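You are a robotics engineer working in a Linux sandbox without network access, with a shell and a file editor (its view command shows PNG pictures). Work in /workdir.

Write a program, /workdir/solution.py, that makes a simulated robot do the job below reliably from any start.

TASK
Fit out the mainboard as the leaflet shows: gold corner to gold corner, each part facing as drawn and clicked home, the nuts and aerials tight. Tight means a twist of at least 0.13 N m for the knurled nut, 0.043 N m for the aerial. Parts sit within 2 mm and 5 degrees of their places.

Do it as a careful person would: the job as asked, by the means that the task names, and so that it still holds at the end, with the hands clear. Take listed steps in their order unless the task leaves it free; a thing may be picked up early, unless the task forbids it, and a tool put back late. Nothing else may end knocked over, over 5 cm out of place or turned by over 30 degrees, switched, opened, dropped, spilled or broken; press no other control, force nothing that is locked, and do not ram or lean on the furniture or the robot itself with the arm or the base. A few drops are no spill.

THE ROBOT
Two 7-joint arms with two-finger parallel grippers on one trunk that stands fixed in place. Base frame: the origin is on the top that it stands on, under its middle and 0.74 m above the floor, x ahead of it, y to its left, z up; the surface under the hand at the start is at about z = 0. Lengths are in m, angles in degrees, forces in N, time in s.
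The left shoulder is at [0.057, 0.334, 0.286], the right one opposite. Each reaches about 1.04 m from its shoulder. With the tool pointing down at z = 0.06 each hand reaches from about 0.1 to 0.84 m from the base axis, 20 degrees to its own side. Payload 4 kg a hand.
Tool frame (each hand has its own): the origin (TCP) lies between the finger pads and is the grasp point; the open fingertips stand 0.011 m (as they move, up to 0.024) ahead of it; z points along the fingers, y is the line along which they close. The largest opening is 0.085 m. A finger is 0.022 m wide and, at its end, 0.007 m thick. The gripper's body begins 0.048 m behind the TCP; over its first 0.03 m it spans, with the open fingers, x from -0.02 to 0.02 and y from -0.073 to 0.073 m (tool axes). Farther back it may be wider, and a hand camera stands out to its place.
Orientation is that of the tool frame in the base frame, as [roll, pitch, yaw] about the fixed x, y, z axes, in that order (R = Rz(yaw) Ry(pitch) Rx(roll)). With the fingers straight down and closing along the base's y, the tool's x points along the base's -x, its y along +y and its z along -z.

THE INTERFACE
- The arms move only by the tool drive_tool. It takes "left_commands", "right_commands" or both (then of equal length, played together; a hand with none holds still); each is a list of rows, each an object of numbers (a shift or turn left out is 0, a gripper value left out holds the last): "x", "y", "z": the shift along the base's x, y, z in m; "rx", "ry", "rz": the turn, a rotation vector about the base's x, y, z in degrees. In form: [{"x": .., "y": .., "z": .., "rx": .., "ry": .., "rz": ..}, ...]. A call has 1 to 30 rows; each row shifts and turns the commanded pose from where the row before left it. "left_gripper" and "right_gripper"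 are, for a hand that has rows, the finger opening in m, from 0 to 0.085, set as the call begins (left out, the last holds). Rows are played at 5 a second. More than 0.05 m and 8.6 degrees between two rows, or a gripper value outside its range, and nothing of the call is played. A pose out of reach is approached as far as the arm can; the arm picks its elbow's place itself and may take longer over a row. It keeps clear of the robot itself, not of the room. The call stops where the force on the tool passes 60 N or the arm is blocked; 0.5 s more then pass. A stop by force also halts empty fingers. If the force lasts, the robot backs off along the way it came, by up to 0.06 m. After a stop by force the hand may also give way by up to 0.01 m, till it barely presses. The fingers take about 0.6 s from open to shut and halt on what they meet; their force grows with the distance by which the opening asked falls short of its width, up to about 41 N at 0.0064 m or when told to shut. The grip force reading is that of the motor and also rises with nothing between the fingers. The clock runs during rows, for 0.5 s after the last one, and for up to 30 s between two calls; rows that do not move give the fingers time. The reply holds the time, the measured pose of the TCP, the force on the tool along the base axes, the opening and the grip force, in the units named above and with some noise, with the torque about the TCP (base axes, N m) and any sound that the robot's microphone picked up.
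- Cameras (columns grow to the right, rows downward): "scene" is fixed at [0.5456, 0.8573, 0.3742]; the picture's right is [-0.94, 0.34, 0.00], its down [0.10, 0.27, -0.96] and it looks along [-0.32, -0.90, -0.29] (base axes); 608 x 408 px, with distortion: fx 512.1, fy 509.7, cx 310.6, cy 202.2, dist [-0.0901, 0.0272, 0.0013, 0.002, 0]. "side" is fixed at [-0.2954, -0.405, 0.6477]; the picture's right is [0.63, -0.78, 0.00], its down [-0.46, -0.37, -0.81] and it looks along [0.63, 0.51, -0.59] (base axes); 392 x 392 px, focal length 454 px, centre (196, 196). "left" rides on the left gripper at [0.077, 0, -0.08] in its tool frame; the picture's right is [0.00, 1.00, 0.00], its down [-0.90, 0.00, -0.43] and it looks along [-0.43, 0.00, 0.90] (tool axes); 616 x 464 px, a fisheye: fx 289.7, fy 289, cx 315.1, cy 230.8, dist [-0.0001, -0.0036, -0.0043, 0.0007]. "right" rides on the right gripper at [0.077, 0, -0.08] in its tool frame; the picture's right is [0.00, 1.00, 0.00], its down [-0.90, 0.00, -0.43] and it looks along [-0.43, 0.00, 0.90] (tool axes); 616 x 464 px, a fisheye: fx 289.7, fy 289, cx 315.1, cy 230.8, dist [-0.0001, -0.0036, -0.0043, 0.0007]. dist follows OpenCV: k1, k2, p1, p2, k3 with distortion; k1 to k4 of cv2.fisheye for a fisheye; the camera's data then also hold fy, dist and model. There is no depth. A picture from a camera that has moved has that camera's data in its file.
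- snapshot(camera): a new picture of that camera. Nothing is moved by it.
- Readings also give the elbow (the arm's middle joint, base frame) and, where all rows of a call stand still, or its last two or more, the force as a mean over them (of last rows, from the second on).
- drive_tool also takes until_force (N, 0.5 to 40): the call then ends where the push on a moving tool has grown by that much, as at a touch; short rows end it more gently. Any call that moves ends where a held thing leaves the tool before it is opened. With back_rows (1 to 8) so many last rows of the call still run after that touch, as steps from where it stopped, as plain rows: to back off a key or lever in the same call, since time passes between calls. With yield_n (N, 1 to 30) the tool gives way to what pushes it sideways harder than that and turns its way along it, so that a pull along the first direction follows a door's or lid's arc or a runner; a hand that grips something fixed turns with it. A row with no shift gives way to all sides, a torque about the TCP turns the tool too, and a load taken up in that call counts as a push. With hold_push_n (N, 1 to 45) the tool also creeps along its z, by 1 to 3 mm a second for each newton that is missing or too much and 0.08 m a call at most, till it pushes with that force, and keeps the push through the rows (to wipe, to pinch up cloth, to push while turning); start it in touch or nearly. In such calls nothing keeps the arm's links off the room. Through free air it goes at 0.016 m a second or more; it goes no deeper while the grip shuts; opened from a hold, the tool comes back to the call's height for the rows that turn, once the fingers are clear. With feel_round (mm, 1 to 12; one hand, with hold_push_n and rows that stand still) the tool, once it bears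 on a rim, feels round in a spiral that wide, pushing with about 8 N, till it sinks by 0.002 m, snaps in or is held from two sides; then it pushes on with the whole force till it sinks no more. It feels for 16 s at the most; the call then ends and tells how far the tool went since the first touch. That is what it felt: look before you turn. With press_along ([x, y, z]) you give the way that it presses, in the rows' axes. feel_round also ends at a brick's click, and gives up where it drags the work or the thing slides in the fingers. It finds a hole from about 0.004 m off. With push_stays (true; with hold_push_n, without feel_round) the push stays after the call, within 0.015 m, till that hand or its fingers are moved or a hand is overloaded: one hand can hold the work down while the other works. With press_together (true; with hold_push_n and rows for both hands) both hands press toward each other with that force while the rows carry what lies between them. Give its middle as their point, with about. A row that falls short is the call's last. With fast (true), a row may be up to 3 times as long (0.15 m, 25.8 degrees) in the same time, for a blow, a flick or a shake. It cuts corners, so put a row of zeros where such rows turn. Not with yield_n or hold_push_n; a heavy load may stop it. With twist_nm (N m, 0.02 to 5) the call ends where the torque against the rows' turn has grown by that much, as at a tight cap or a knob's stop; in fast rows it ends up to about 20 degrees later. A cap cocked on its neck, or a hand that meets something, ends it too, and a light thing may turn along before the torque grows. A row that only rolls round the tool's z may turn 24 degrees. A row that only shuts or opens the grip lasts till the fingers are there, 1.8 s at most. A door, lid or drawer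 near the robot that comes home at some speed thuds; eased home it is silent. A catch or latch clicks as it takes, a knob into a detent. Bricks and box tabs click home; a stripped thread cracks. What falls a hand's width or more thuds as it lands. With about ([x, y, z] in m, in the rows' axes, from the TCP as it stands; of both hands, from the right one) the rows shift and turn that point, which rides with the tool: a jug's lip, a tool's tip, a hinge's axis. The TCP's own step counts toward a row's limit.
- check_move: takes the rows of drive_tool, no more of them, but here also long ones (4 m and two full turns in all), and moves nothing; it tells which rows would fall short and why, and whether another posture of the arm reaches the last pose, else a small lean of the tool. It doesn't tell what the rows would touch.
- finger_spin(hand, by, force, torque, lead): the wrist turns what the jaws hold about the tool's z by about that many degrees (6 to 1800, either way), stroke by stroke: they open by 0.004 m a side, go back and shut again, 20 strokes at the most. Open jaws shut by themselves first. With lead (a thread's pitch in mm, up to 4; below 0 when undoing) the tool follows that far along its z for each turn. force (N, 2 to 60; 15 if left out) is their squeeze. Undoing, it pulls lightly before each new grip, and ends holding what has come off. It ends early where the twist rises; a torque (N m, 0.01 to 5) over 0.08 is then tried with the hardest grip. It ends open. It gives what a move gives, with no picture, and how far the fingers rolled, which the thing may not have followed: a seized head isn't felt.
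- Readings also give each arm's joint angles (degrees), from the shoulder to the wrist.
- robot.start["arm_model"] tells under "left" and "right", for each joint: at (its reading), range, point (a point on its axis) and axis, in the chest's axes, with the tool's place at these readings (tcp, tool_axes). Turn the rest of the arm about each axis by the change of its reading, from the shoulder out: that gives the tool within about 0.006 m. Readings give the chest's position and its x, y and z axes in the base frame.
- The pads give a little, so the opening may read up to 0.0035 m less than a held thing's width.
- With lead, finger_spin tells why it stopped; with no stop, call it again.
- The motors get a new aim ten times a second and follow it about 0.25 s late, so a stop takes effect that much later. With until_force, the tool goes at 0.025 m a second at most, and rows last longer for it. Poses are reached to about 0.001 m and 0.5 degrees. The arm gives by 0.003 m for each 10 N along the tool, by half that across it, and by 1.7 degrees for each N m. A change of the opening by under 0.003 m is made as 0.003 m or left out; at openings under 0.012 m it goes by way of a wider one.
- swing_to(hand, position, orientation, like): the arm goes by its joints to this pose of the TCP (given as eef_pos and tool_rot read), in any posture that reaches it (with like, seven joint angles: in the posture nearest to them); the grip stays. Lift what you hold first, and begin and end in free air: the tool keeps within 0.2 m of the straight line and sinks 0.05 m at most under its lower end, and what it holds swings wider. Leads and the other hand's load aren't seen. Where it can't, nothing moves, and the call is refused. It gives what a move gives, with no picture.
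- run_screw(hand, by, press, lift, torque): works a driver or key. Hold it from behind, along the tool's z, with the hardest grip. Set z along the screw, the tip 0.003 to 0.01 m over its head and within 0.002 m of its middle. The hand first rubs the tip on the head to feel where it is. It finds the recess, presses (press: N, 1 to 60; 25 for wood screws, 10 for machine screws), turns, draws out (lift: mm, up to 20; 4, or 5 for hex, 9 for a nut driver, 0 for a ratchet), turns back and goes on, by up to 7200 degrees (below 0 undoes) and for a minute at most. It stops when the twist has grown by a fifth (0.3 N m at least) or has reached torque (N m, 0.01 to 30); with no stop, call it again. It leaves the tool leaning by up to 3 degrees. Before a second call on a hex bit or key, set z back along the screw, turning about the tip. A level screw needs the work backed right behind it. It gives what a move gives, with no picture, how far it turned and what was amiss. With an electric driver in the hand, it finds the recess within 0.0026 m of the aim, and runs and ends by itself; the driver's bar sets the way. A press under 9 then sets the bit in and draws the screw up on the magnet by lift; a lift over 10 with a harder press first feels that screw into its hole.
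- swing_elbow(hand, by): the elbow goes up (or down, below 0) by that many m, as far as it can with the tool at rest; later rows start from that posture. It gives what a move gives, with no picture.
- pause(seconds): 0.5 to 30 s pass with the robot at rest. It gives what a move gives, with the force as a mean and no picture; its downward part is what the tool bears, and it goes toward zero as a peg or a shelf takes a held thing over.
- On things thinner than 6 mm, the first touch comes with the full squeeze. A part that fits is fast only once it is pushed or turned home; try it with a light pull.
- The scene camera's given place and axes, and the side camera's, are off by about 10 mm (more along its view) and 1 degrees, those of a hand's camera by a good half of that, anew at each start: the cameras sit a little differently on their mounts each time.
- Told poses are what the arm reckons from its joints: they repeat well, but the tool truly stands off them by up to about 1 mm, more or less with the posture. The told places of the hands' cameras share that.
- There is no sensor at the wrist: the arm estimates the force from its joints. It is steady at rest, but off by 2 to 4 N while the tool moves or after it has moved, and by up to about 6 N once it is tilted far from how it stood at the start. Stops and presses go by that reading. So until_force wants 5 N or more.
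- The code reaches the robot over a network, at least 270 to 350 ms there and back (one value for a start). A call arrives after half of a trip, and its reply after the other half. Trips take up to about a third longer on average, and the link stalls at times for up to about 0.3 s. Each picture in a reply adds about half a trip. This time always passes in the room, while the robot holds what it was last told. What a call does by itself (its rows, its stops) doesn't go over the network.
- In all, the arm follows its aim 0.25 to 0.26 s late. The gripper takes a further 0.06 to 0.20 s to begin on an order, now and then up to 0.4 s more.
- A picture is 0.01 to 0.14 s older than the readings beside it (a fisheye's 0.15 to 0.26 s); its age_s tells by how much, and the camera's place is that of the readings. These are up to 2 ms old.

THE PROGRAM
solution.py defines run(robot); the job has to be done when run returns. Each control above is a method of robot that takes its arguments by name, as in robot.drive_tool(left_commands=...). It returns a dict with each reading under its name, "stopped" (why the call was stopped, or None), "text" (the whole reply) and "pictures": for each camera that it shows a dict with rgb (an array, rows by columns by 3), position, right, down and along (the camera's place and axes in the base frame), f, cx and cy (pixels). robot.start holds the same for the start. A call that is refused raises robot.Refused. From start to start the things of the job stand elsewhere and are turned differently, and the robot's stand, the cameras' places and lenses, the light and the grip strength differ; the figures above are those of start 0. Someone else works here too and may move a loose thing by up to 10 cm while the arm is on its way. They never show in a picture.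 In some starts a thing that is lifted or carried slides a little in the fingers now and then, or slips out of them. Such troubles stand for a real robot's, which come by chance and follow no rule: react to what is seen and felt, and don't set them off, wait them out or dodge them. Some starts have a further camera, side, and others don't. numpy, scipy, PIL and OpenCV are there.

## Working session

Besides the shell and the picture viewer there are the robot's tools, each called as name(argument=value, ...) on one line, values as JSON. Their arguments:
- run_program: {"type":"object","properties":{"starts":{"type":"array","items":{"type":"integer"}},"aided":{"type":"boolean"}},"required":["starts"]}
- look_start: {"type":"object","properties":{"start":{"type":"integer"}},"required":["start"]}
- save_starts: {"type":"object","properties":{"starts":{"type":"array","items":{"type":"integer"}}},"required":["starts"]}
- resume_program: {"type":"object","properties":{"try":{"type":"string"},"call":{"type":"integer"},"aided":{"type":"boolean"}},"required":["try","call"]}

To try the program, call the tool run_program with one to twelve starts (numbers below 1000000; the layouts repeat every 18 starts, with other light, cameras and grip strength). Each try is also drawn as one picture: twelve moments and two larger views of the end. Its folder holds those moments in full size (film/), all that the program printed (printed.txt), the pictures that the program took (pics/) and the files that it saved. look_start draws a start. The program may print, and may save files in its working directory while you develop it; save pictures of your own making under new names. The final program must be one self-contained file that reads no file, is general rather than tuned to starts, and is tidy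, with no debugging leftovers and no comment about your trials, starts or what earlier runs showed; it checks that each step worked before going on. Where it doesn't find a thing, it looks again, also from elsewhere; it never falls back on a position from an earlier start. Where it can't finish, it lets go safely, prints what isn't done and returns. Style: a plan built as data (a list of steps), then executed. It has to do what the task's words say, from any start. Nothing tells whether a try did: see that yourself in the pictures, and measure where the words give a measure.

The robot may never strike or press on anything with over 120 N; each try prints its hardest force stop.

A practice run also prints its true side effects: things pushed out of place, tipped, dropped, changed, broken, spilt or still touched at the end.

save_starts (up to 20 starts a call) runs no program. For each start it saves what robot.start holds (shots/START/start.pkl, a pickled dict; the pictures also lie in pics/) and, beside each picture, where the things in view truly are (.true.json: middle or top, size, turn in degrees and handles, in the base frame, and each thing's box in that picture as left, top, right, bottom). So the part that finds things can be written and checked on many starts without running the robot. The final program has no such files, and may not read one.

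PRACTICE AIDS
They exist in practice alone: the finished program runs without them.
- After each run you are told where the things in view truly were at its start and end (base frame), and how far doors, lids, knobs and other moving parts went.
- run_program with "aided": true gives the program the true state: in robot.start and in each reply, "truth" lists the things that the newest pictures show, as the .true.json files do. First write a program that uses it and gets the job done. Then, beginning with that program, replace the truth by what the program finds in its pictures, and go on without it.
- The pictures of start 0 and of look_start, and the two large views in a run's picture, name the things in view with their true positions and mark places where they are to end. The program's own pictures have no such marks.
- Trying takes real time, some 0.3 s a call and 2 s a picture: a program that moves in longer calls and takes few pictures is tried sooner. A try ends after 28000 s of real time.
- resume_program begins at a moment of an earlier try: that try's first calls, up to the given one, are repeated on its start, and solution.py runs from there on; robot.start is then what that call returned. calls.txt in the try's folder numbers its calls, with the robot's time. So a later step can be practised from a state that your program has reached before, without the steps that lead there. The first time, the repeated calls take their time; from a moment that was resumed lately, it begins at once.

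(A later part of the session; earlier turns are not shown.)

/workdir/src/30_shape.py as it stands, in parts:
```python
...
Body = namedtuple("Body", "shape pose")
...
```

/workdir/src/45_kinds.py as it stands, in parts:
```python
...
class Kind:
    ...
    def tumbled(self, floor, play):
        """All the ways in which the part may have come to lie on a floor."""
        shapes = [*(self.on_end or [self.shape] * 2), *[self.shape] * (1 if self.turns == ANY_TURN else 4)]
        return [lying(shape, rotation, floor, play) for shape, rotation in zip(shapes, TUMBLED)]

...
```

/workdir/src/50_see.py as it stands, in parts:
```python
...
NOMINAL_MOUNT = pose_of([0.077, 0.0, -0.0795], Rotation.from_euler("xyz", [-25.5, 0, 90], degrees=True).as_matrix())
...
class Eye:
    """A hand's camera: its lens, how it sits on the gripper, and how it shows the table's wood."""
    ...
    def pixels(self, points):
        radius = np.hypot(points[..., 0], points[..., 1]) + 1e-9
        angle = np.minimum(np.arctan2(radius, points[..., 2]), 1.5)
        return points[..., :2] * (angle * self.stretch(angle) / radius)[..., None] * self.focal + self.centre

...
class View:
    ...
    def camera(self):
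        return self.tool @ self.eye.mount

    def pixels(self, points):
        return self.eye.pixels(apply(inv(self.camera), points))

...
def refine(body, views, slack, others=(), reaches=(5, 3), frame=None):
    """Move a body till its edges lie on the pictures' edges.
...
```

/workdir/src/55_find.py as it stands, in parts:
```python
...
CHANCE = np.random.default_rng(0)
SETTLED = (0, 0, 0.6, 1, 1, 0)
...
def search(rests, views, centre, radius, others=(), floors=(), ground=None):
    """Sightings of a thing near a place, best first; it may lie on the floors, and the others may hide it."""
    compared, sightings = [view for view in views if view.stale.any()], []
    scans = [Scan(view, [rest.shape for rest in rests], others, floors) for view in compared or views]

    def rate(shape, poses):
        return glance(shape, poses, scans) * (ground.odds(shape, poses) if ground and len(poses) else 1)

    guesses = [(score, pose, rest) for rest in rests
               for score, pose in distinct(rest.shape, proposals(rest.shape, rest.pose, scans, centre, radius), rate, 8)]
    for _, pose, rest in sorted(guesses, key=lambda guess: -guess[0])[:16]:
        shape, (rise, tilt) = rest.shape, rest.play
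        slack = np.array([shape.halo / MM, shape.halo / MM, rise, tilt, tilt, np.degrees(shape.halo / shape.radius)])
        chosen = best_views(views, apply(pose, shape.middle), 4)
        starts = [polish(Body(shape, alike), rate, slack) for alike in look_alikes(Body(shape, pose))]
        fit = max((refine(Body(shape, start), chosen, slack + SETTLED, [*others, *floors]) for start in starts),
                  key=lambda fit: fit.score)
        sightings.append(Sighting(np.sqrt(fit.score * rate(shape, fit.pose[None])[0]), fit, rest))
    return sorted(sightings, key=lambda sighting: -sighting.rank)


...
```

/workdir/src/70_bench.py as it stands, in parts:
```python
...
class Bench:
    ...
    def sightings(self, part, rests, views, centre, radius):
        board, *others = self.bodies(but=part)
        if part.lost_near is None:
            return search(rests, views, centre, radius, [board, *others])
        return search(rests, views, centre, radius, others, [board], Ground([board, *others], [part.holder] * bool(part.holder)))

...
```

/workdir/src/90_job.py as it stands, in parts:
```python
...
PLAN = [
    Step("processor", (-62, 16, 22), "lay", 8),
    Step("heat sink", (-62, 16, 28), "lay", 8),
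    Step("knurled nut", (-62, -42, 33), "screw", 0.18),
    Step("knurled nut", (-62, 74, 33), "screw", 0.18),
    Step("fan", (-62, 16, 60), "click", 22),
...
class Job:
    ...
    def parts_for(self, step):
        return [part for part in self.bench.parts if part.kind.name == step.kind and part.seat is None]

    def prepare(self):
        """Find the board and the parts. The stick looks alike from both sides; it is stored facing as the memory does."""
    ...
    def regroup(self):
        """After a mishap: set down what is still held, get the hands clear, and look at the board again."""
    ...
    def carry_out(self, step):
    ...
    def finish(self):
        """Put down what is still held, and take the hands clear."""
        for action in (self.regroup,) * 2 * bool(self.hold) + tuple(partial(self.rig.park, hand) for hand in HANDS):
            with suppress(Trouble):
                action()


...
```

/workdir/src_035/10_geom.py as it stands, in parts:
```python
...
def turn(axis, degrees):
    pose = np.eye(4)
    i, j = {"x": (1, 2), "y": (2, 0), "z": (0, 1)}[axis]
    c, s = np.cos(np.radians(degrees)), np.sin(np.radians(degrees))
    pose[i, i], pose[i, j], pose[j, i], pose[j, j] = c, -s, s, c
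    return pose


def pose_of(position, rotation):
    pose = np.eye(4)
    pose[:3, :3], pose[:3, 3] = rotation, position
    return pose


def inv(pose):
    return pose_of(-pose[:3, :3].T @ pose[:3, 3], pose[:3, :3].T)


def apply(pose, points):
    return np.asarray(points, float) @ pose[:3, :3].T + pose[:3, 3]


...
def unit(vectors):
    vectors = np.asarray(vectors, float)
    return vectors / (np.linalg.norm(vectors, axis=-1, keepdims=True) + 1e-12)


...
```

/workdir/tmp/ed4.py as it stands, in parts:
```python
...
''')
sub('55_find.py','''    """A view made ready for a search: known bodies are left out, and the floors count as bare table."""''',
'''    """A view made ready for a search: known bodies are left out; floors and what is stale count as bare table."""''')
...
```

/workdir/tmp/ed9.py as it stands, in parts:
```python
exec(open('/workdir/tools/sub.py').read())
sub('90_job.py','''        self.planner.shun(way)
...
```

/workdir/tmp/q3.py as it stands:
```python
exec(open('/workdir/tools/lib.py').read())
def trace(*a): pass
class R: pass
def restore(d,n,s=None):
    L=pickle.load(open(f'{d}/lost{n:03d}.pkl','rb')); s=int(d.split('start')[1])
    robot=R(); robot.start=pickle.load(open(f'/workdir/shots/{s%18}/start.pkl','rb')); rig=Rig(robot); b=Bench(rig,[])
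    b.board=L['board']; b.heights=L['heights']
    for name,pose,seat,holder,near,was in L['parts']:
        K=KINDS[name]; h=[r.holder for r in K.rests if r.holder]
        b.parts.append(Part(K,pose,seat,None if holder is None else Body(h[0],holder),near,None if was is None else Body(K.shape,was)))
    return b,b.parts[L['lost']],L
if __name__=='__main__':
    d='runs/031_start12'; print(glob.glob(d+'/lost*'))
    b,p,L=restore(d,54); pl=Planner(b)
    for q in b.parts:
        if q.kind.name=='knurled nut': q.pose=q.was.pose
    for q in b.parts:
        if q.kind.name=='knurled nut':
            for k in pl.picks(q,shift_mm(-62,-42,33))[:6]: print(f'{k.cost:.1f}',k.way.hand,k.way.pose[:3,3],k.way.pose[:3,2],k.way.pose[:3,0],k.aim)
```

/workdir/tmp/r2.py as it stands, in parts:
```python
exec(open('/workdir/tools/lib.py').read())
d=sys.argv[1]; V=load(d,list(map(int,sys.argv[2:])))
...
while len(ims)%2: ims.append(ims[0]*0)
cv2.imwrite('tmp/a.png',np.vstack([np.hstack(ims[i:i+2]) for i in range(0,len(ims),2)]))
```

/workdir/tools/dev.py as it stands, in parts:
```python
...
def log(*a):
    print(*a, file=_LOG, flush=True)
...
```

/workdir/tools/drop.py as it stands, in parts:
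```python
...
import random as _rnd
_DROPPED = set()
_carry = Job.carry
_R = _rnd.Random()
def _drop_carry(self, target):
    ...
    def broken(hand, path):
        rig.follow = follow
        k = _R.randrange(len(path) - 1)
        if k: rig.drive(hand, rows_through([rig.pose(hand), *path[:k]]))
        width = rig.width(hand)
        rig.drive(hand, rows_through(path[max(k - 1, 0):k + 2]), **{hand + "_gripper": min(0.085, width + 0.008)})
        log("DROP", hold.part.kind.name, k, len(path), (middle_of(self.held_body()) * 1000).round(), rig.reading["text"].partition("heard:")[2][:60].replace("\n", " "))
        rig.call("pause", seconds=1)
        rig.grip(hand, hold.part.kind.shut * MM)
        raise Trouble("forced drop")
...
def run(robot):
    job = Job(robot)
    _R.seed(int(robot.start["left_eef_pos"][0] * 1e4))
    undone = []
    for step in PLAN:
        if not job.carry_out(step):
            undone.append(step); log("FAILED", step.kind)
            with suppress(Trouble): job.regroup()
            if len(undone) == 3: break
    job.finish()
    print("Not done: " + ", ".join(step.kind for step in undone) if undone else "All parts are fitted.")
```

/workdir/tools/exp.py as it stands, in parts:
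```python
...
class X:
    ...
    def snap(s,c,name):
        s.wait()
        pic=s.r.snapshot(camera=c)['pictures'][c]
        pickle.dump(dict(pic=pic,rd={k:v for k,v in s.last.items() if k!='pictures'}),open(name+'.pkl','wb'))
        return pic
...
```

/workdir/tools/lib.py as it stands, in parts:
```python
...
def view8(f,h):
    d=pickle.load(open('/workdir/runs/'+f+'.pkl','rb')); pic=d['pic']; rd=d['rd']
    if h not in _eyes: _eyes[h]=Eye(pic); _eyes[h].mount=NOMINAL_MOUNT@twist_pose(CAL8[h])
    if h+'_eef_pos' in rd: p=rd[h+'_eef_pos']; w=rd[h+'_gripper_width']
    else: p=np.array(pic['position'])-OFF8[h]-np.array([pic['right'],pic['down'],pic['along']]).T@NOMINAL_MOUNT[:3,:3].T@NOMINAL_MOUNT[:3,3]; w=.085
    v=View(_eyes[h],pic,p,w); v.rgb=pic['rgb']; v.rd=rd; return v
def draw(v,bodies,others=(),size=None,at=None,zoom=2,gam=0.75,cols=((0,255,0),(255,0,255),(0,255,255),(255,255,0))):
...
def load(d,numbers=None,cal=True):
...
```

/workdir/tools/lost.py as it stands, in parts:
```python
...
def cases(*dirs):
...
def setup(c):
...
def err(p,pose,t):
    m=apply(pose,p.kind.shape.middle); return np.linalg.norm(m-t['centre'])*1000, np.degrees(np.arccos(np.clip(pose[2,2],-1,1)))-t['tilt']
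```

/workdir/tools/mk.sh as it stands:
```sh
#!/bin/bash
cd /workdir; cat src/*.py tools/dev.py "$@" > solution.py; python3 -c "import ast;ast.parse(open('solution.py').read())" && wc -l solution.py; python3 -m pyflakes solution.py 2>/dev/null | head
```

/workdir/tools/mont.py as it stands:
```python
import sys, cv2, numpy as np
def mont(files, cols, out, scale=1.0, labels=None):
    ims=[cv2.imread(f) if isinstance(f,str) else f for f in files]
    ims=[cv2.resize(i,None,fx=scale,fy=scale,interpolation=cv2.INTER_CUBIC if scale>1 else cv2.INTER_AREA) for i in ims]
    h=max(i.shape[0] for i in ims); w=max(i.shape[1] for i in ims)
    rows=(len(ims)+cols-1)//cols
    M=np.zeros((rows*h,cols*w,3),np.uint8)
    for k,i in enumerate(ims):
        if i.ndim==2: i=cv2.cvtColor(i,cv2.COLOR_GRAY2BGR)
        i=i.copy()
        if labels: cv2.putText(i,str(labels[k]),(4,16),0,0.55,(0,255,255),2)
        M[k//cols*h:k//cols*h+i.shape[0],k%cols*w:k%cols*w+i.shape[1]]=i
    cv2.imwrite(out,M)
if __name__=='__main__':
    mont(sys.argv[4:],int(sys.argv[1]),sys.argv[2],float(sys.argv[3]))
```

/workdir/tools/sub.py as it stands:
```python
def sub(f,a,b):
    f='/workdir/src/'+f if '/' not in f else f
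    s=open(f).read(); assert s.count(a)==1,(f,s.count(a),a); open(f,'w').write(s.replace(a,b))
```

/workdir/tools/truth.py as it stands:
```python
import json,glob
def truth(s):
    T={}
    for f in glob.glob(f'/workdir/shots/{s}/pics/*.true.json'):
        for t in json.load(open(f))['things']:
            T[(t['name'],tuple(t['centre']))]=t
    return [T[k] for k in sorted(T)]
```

```bash
cd /workdir && cat > tools/flip.py <<'E'


def run(robot):
    job = Job(robot)
    job.prepare()
    stick = next(p for p in job.bench.parts if p.kind.name == "boot stick")
    stick.pose = stick.pose @ turn("z", 180)
    global ATTEMPTS
    ATTEMPTS = 1
    print(job.carry_out(PLAN[10]))
    job.finish()
E
bash tools/mk.sh tools/flip.py; cat tmp/ev.txt | awk '{print $1,$2,$3,$(NF-9),$(NF-8),$(NF-7),$(NF-6),$(NF-5)}' | tail -22
```

```text
2068 solution.py
3 035_12/114 knurle close r0.45 e 0.8 -0
4 035_12/153 fan close r0.65 e 0.6 -0
5 035_12/192 memory close r0.58 e 0.4 0
6 035_12/201 memory close r0.56 e 1.2 -1
7 035_13/49 proces close r0.51 e 1.5 -1
8 035_13/101 heat close r0.64 e 2.3 -0
9 035_13/149 knurle close r0.58 e 1.2 0
10 035_13/162 knurle | close r0.29 e47.0 105
11 035_13/266 fan close r0.59 e 0.7 0
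12 035_14/45 proces 0 | #0 r0.57 e
13 035_14/96 heat close r0.62 e 0.4 0
14 035_14/109 knurle close r0.49 e 0.7 -4
15 035_14/118 knurle close r0.51 e 1.9 0
16 035_14/143 fan close r0.58 e 0.8 -0
17 035_14/156 memory close r0.63 e 1.2 2
18 035_14/165 memory close r0.59 e 0.2 0
19 035_14/183 memory close r0.63 e 1.0 0
20 035_14/252 power close r0.66 e 1.4 7
21 035_14/267 graphi close r0.45 e 9.0 30
22 035_15/45 proces close r0.52 e 0.4 0
23 035_15/54 proces close r0.57 e 0.2 0
24 035_15/97 heat close r0.58 e 0.2 0
```

run_program(starts=[2], aided=true)

```text
start 2: the program ran to its end; ended at 701 s after 306 calls; force stops 0; side effects: none; picture: runs/036_start2/film.png
truly, at the start (base frame, m): mainboard test stand middle [0.307, 0.047, 0.021], turned -95.0 degrees; processor middle [0.468, -0.031, 0.021], turned -90.0 degrees; heat sink middle [0.387, -0.2, 0.019], turned 35.0 degrees; memory module middle [0.293, 0.224, 0.023], turned -90.0 degrees; memory module middle [0.293, 0.266, 0.023], turned -90.0 degrees; graphics card middle [0.462, 0.073, 0.04], turned -90.0 degrees; power module middle [0.52, 0.354, 0.005], turned -93.0 degrees; solid-state drive middle [0.273, 0.31, 0.056], turned -90.0 degrees; boot stick middle [0.359, 0.308, 0.027], turned -90.0 degrees; small fan middle [0.118, -0.189, 0.008], turned -114.0 degrees; knurled nut middle [0.189, -0.144, 0.01], turned -148.0 degrees; aerial middle [0.443, 0.27, 0.041], turned -90.0 degrees; knurled nut middle [0.145, -0.022, 0.01], turned -100.0 degrees; aerial middle [0.418, 0.314, 0.041], turned -90.0 degrees; display module middle [0.426, 0.48, 0.007], turned -90.0 degrees; mainboard leaflet middle [0.615, 0.033, 0.133], turned -91.0 degrees
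truly, at the end (base frame, m): mainboard test stand middle [0.307, 0.047, 0.021], turned -95.0 degrees; processor middle [0.468, -0.031, 0.021], turned -90.0 degrees; heat sink middle [0.387, -0.2, 0.019], turned 35.0 degrees; memory module middle [0.293, 0.224, 0.023], turned -90.0 degrees; memory module middle [0.293, 0.266, 0.023], turned -90.0 degrees; graphics card middle [0.462, 0.073, 0.04], turned -90.0 degrees; power module middle [0.52, 0.354, 0.005], turned -93.0 degrees; solid-state drive middle [0.273, 0.31, 0.056], turned -90.0 degrees; boot stick middle [0.244, -0.058, 0.043], turned 86.0 degrees; small fan middle [0.118, -0.189, 0.008], turned -114.0 degrees; knurled nut middle [0.189, -0.144, 0.01], turned -148.0 degrees; aerial middle [0.443, 0.27, 0.041], turned -90.0 degrees; knurled nut middle [0.145, -0.022, 0.01], turned -100.0 degrees; aerial middle [0.418, 0.314, 0.041], turned -90.0 degrees; transformer middle [0.363, 0.587, 0.019], turned -90.0 degrees; air filter middle [0.298, 0.54, 0.01], turned -90.0 degrees
True
```

```bash
cd /workdir && grep -v '^  look\|^BOARD\|^AGAIN' runs/036_start2/log.txt | awk '/^STEP/{f=1} f' | sed 's/ q\[[^]]*\]//' | grep 'GAP\|heard\|FIT\|TROUBLE\|PICK' | cut -c1-220; tail -10 tmp/ev.txt
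```

```text
PICK boot stick 1.1 0.5 left 33 [0.36 0.31 0.05] [-0.  0. -1.] fit
FIT hover boot stick v44 s0.55 o0.48 c0.63 at [360. 308.  26.] err [ 0.8 -0.2 -0.6] yaw 179 tilt 0/2
FIT held 0.50 [0.5  0.47 0.45 0.38 0.4  0.38 0.3 ] d[-0.17  0.01 -0.49 -0.01 -0.58  0.  ] boot stick v45 s0.50 o0.31 c0.82 at [244. -57.  89.] err [-0.5 -0.3 -0.6] yaw 180 tilt 1/3
FIT held 0.52 [0.52 0.37 0.49 0.41 0.4  0.36 0.34] d[ 0.15 -0.01  0.4  -0.    0.28  0.01] boot stick v46 s0.52 o0.37 c0.73 at [244. -59.  60.] err [-1.3 -1.  -0.8] yaw 179 tilt 0/2
GAP 5.2 (0.5)
    687 drive l n5 {'hold_push_n': 25, 'press_along': [0, 0, -1], 'feel_round': 4} p[241.9 -58.1  70.2] Fz1.4 w17.1 the left tool went since the first touch: [-0.0008, 0.0005, -0.0052]|heard: snap|stopped in row 5 (left 
GAP -0.0
FIT home [ 0.01 -1.46 -0.29 -2.3   0.04 -0.06] boot stick v47 s0.53 o0.36 c0.77 at [243. -59.  42.] err [-1.2 -0.5 -1.2] yaw 179 tilt 2/0
24 035_15/97 heat s   z 19 t   0 | #0 r0.57 e 1.2    1 other 0.30 | close r0.58 e 0.2    0 yaw    0 (true r0.58) 9s
25 035_15/112 knurle  z 32 t 180 | #0 r0.71 e 0.9   -1 other 0.26 | close r0.69 e 0.8   -0 yaw   50 (true r0.69) 8s
26 035_15/139 knurle  z 10 t  90 | #0 r0.57 e 1.7   -1 other 0.33 | close r0.58 e 1.5   -0 yaw   90 (true r0.58) 9s
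27 035_15/171 knurle  z 17 t  78 | #0 r0.56 e 0.5    2 other 0.34 | close r0.57 e 0.4    0 yaw   45 (true r0.57) 11s
28 035_15/243 fan     z  8 t   0 | #0 r0.68 e 1.8    1 other 0.33 | close r0.68 e 1.3    0 yaw   90 (true r0.68) 9s
29 035_15/270 fan     z  8 t 180 | #0 r0.84 e 1.9   -1 other 0.62 | close r0.82 e 1.5   -0 yaw    0 (true r0.82) 9s
30 035_15/285 memory  z 31 t  80 | #0 r0.71 e 1.1   -1 other 0.53 | close r0.67 e 0.9   -1 yaw   -0 (true r0.67) 19s
31 035_15/300 memory  z 23 t   7 | #0 r0.52 e 2.9    8 other 0.38 | close r0.53 e 1.6    2 yaw    0 (true r0.53) 13s
32 035_15/315 power   z 30 t  98 | #0 r0.67 e 1.1    4 other 0.28 | close r0.69 e 0.9    5 yaw   15 (true r0.69) 13s
33 035_15/330 graphi  z 15 t  87 | #0 r0.77 e 1.0   -0 other 0.60 | close r0.75 e 1.2    3 yaw    0 (true r0.75) 11s
```

```bash
cd /workdir && cat > tmp/r3.py <<'E'
exec(open('/workdir/tools/lib.py').read())
rows={0:[],1:[],2:[]}
for d in ['runs/036_start2','runs/034_start13','runs/034_start14','runs/034_start16','runs/034_start17']:
    for f in sorted(glob.glob(d+'/v*.pkl')):
        r=pickle.load(open(f,'rb')); ts=[t for t in r['truth'] or () if t['name']=='boot stick']
        if not ts: continue
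        t=ts[0]; c=np.array(t['centre']); cam=np.array(r['pic']['position']); dist=np.linalg.norm(cam-c)
        if dist>0.2: continue
        s=turn('z',-t['yaw'])[:3,:3]@unit(cam-c)
        k=0 if s[1]>0.35 else 1 if s[1]<-0.35 else 2
        rows[k].append((dist-0.1*(abs(s[1]) if k<2 else abs(s[0])),d,int(f[-7:-4]),c,s))
ims=[]
for k in rows:
    row=[]
    for _,d,n,c,s in sorted(rows[k],key=lambda x:x[0])[:6]:
        v=load(d,[n])[0]; px=int(0.06*290/np.linalg.norm(v.camera[:3,3]-c))
        im=cv2.resize(draw(v,[],size=px,at=c,zoom=2),(250,250),interpolation=cv2.INTER_CUBIC); cv2.putText(im,f"{d[-2:]}/{n} {s[:2].round(1)}",(3,14),0,0.5,(0,255,255),1); row.append(im)
    ims.append(np.hstack((row+[np.zeros((250,250,3),np.uint8)]*6)[:6]))
cv2.imwrite('tmp/a.png',np.vstack(ims))
E
python3 tmp/r3.py
```

```text
(no output)
```

View /workdir/tmp/a.png

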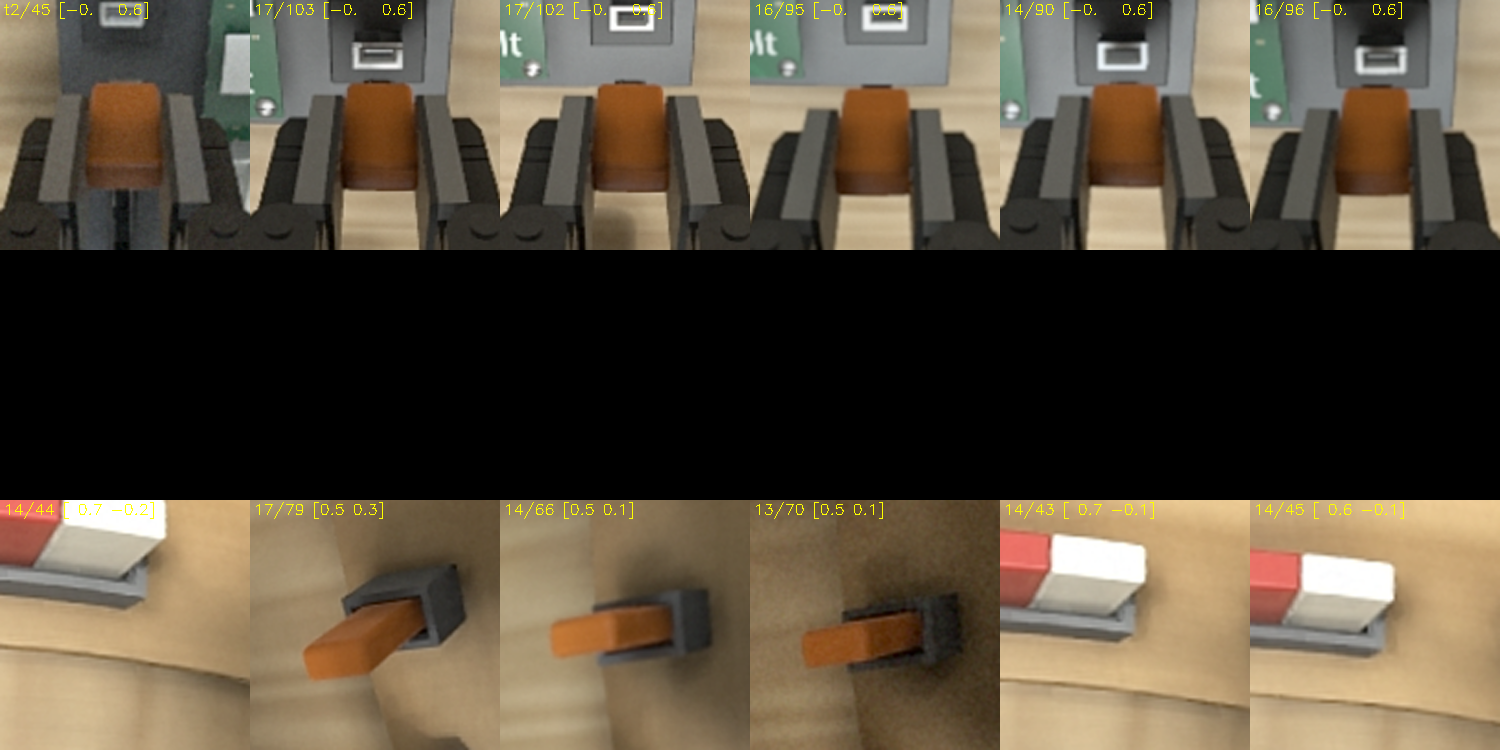

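```bash
cd /workdir && sed -i "s/if dist>0.2: continue/if dist>0.36: continue/; s#for d in \[.*\]:#for d in sorted(glob.glob('runs/03[456]_*')):#; s/dist-0.1\*/dist-0.25*/" tmp/r3.py && python3 tmp/r3.py
```

```text
(no output)
```

View /workdir/tmp/a.png

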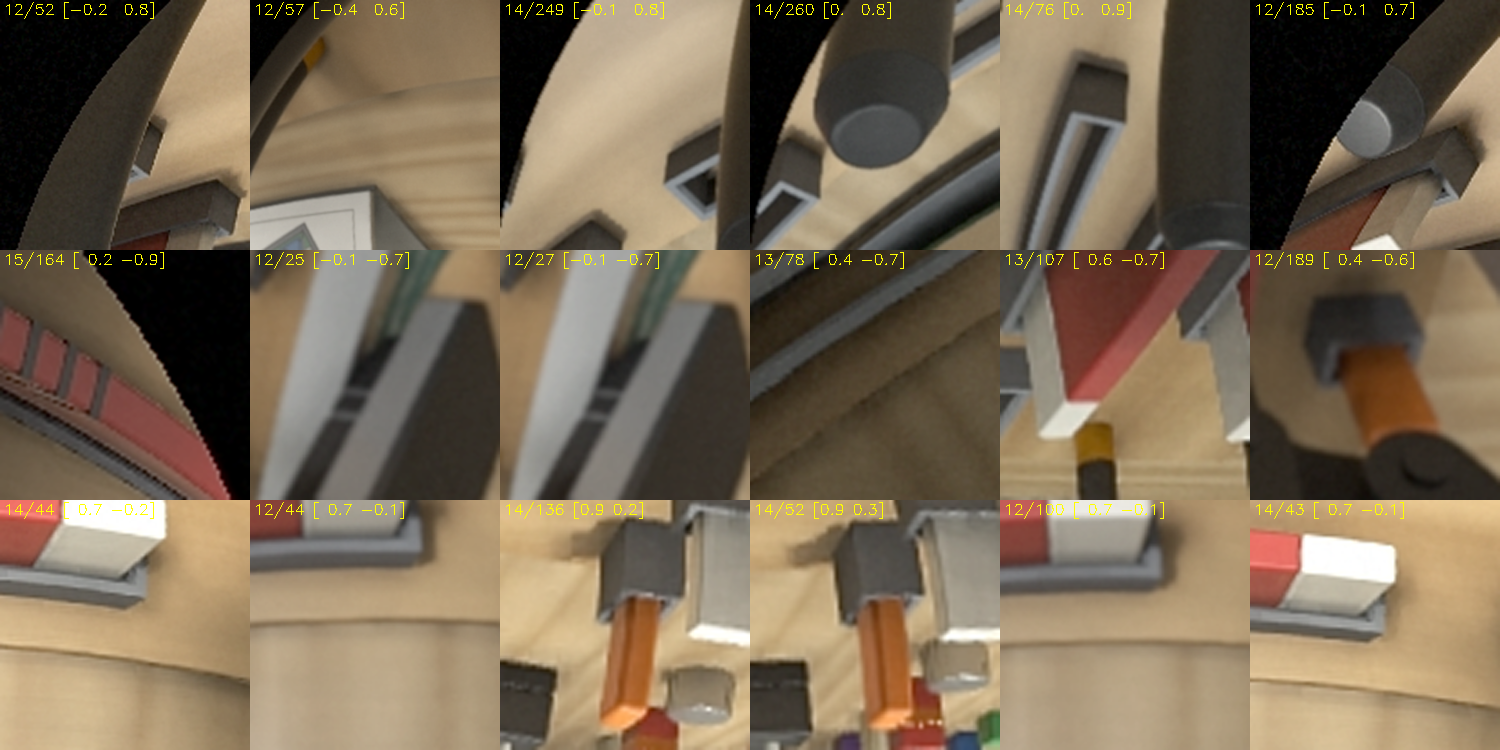

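```bash
cd /workdir && python3 - <<'E'
s=open('tmp/r3.py').read()
s=s.replace("        k=0 if","""        e=Eye(r['hand'],r['pic']); e.mount=r['mount']; P=r['pic']; cam4=pose_of(r['rd'][r['hand']+'_eef_pos'],np.array([P['right'],P['down'],P['along']]).T@NOMINAL_MOUNT[:3,:3].T)@e.mount
        px=e.pixels(apply(inv(cam4),c+np.array([[0,0,-.003],[0,0,.008],[0,0,.017]]))).astype(int)
        if px.min()<5 or px[:,0].max()>610 or px[:,1].max()>458: continue
        col=P['rgb'][px[:,1],px[:,0]].astype(float)
        if not (col[:,0]>2.2*col[:,2]+5).all(): continue
        k=0 if""")
open('tmp/r3.py','w').write(s)
E
sed -i "s#runs/03\[456\]_\*#runs/0[23][4569]_*#" tmp/r3.py; python3 tmp/r3.py
```

```text
(no output)
```

View /workdir/tmp/a.png

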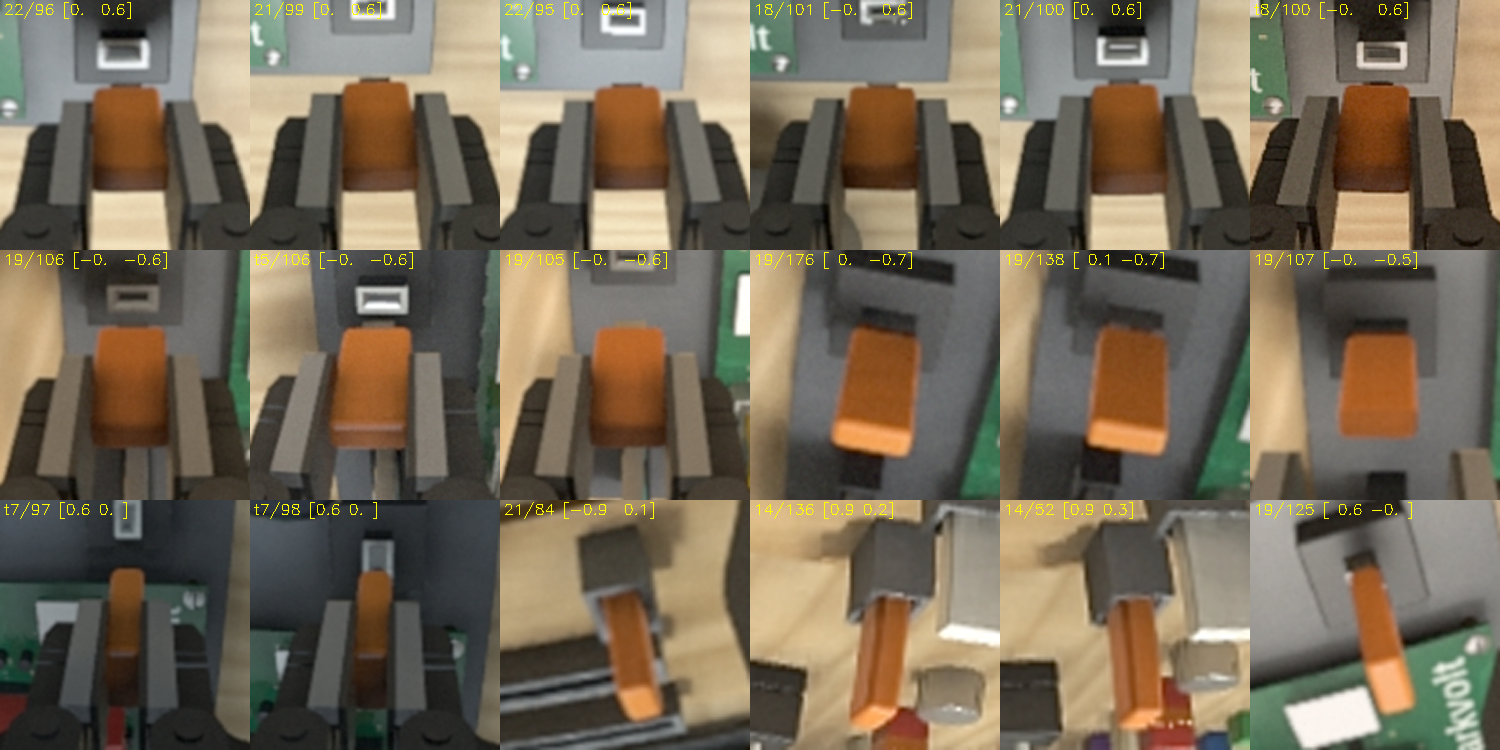

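```bash
cd /workdir && python3 - <<'E'
exec(open('/workdir/tools/sub.py').read())
sub('55_find.py','''        fit = max((refine(Body(shape, start), chosen, slack + SETTLED, [*others, *floors]) for start in starts),
                  key=lambda fit: fit.score)
''','''        snap = partial(refine, views=chosen, slack=slack + SETTLED, others=[*others, *floors])
        fit = max((snap(Body(shape, start)) for start in starts), key=lambda fit: fit.score)
        if tilt > 5:
            fit = max(fit, snap(Body(shape, fit.pose), reaches=(10, 7, 5, 3)), key=lambda fit: fit.score)
''')
E
cat > tmp/r4.py <<'E'
exec(open('/workdir/tools/lost.py').read())
import multiprocessing as mp
C=cases(*sorted(glob.glob('runs/035_*')))
def one(a):
    global CHANCE
    k,seed=a; CHANCE=np.random.default_rng(seed)
    c=C[k]; b,p,L,A,K,t,V=setup(c); kind=p.kind; T=np.array(t['centre'])
    rests=kind.tumbled(0, (2, 3)) + [rest for floor in (0.008, 0.019, 0.032) for rest in kind.tumbled(floor, (6, 14))]
    S=b.sightings(p,rests,K[0]+A[:4],T,0.025)
    return f"{k} "+" | ".join(f"r{s.rank:.2f} s{s.fit.score:.2f} e%.1f %.0f"%err(p,s.fit.pose,t) for s in S[:4])
with mp.Pool(2) as P:
    for o in P.imap(one,[(k,s) for k in (21,6) for s in range(5)]): print(o)
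E
export OMP_NUM_THREADS=1 OPENBLAS_NUM_THREADS=1; python3 tmp/r4.py
```

```text
21 r0.54 s0.70 e1.6 -0 | r0.47 s0.53 e6.0 13 | r0.47 s0.51 e5.5 13 | r0.45 s0.44 e8.9 30
21 r0.54 s0.70 e1.6 -0 | r0.45 s0.44 e8.8 30 | r0.45 s0.44 e8.9 30 | r0.44 s0.40 e6.5 26
21 r0.54 s0.70 e1.6 -0 | r0.46 s0.43 e8.9 30 | r0.45 s0.44 e8.9 30 | r0.45 s0.47 e4.6 13
21 r0.54 s0.70 e1.6 -0 | r0.48 s0.53 e6.2 13 | r0.45 s0.44 e8.9 30 | r0.45 s0.51 e5.5 13
21 r0.54 s0.70 e1.6 -0 | r0.45 s0.44 e8.9 30 | r0.45 s0.53 e6.1 13 | r0.45 s0.46 e5.5 14
6 r0.55 s0.57 e1.6 0 | r0.37 s0.26 e22.8 -66 | r0.33 s0.43 e6.1 21 | r0.30 s0.25 e14.0 81
6 r0.55 s0.59 e1.3 -1 | r0.38 s0.37 e15.6 -14 | r0.37 s0.27 e23.6 -66 | r0.34 s0.45 e6.1 20
6 r0.56 s0.60 e1.2 -1 | r0.36 s0.25 e21.5 -66 | r0.30 s0.30 e23.6 -60 | r0.26 s0.35 e0.9 -36
6 r0.43 s0.63 e29.2 16 | r0.39 s0.40 e12.5 1 | r0.33 s0.44 e6.1 21 | r0.32 s0.28 e21.2 -70
6 r0.55 s0.59 e1.4 -1 | r0.44 s0.64 e30.7 16 | r0.36 s0.26 e23.8 -65 | r0.32 s0.42 e6.6 37
```

```bash
cd /workdir && python3 - <<'E'
s=open('tools/drop.py').read()
s=s.replace("k = _R.randrange(len(path) - 1)","k = _R.randrange(min(15, len(path) - 1) if _R.random() < 0.6 else len(path) - 1)")
s=s.replace("for step in PLAN:","for step in PLAN[FIRST:LAST]:").replace("_DROPPED = set()","FIRST, LAST = 5, 13\n_DROPPED = set()")
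s=s.replace('''            with suppress(Trouble): job.regroup()''','''            with suppress(Trouble): job.regroup()
            for part in job.parts_for(step):
                if part.pose is None and part.was: part.pose = part.was.pose''')
open('tools/drop.py','w').write(s)
E
cat > tools/rep.sh <<'E'
#!/bin/bash
# short story of the runs given
for d in "$@"; do echo "== $d"; grep '^STEP\|^DROP\|^FOUND\|^NOTFOUND\|^TROUBLE\|^FAILED\|^PICK' $d/log.txt | grep -v 'forced drop' | awk '{if($1=="PICK"){l=$0; n++; next} if(l!=""){k=split(l,a," "); printf " %s%s", a[k], (n>1?"*"n:""); l=""; n=0} if($1=="STEP"){split($0,b,"\047"); printf "\n%s:", b[2]} else if($1=="DROP") printf " DROP"; else if($1=="FOUND"){sub(/.* at /,""); gsub(/ +/," "); printf " <%s>", $0} else if($1=="TROUBLE"){printf " !%s", substr($0,9,34)} else printf " %s", $1} END{if(l!=""){k=split(l,a," "); printf " %s", a[k]}; print ""}' | sed 's/\. / /g; s/\.\]/]/g; s/\[ /[/g; s/ yaw [-0-9]*//g'; done
E
chmod +x tools/rep.sh; bash tools/mk.sh tools/drop.py
```

```text
2099 solution.py
```

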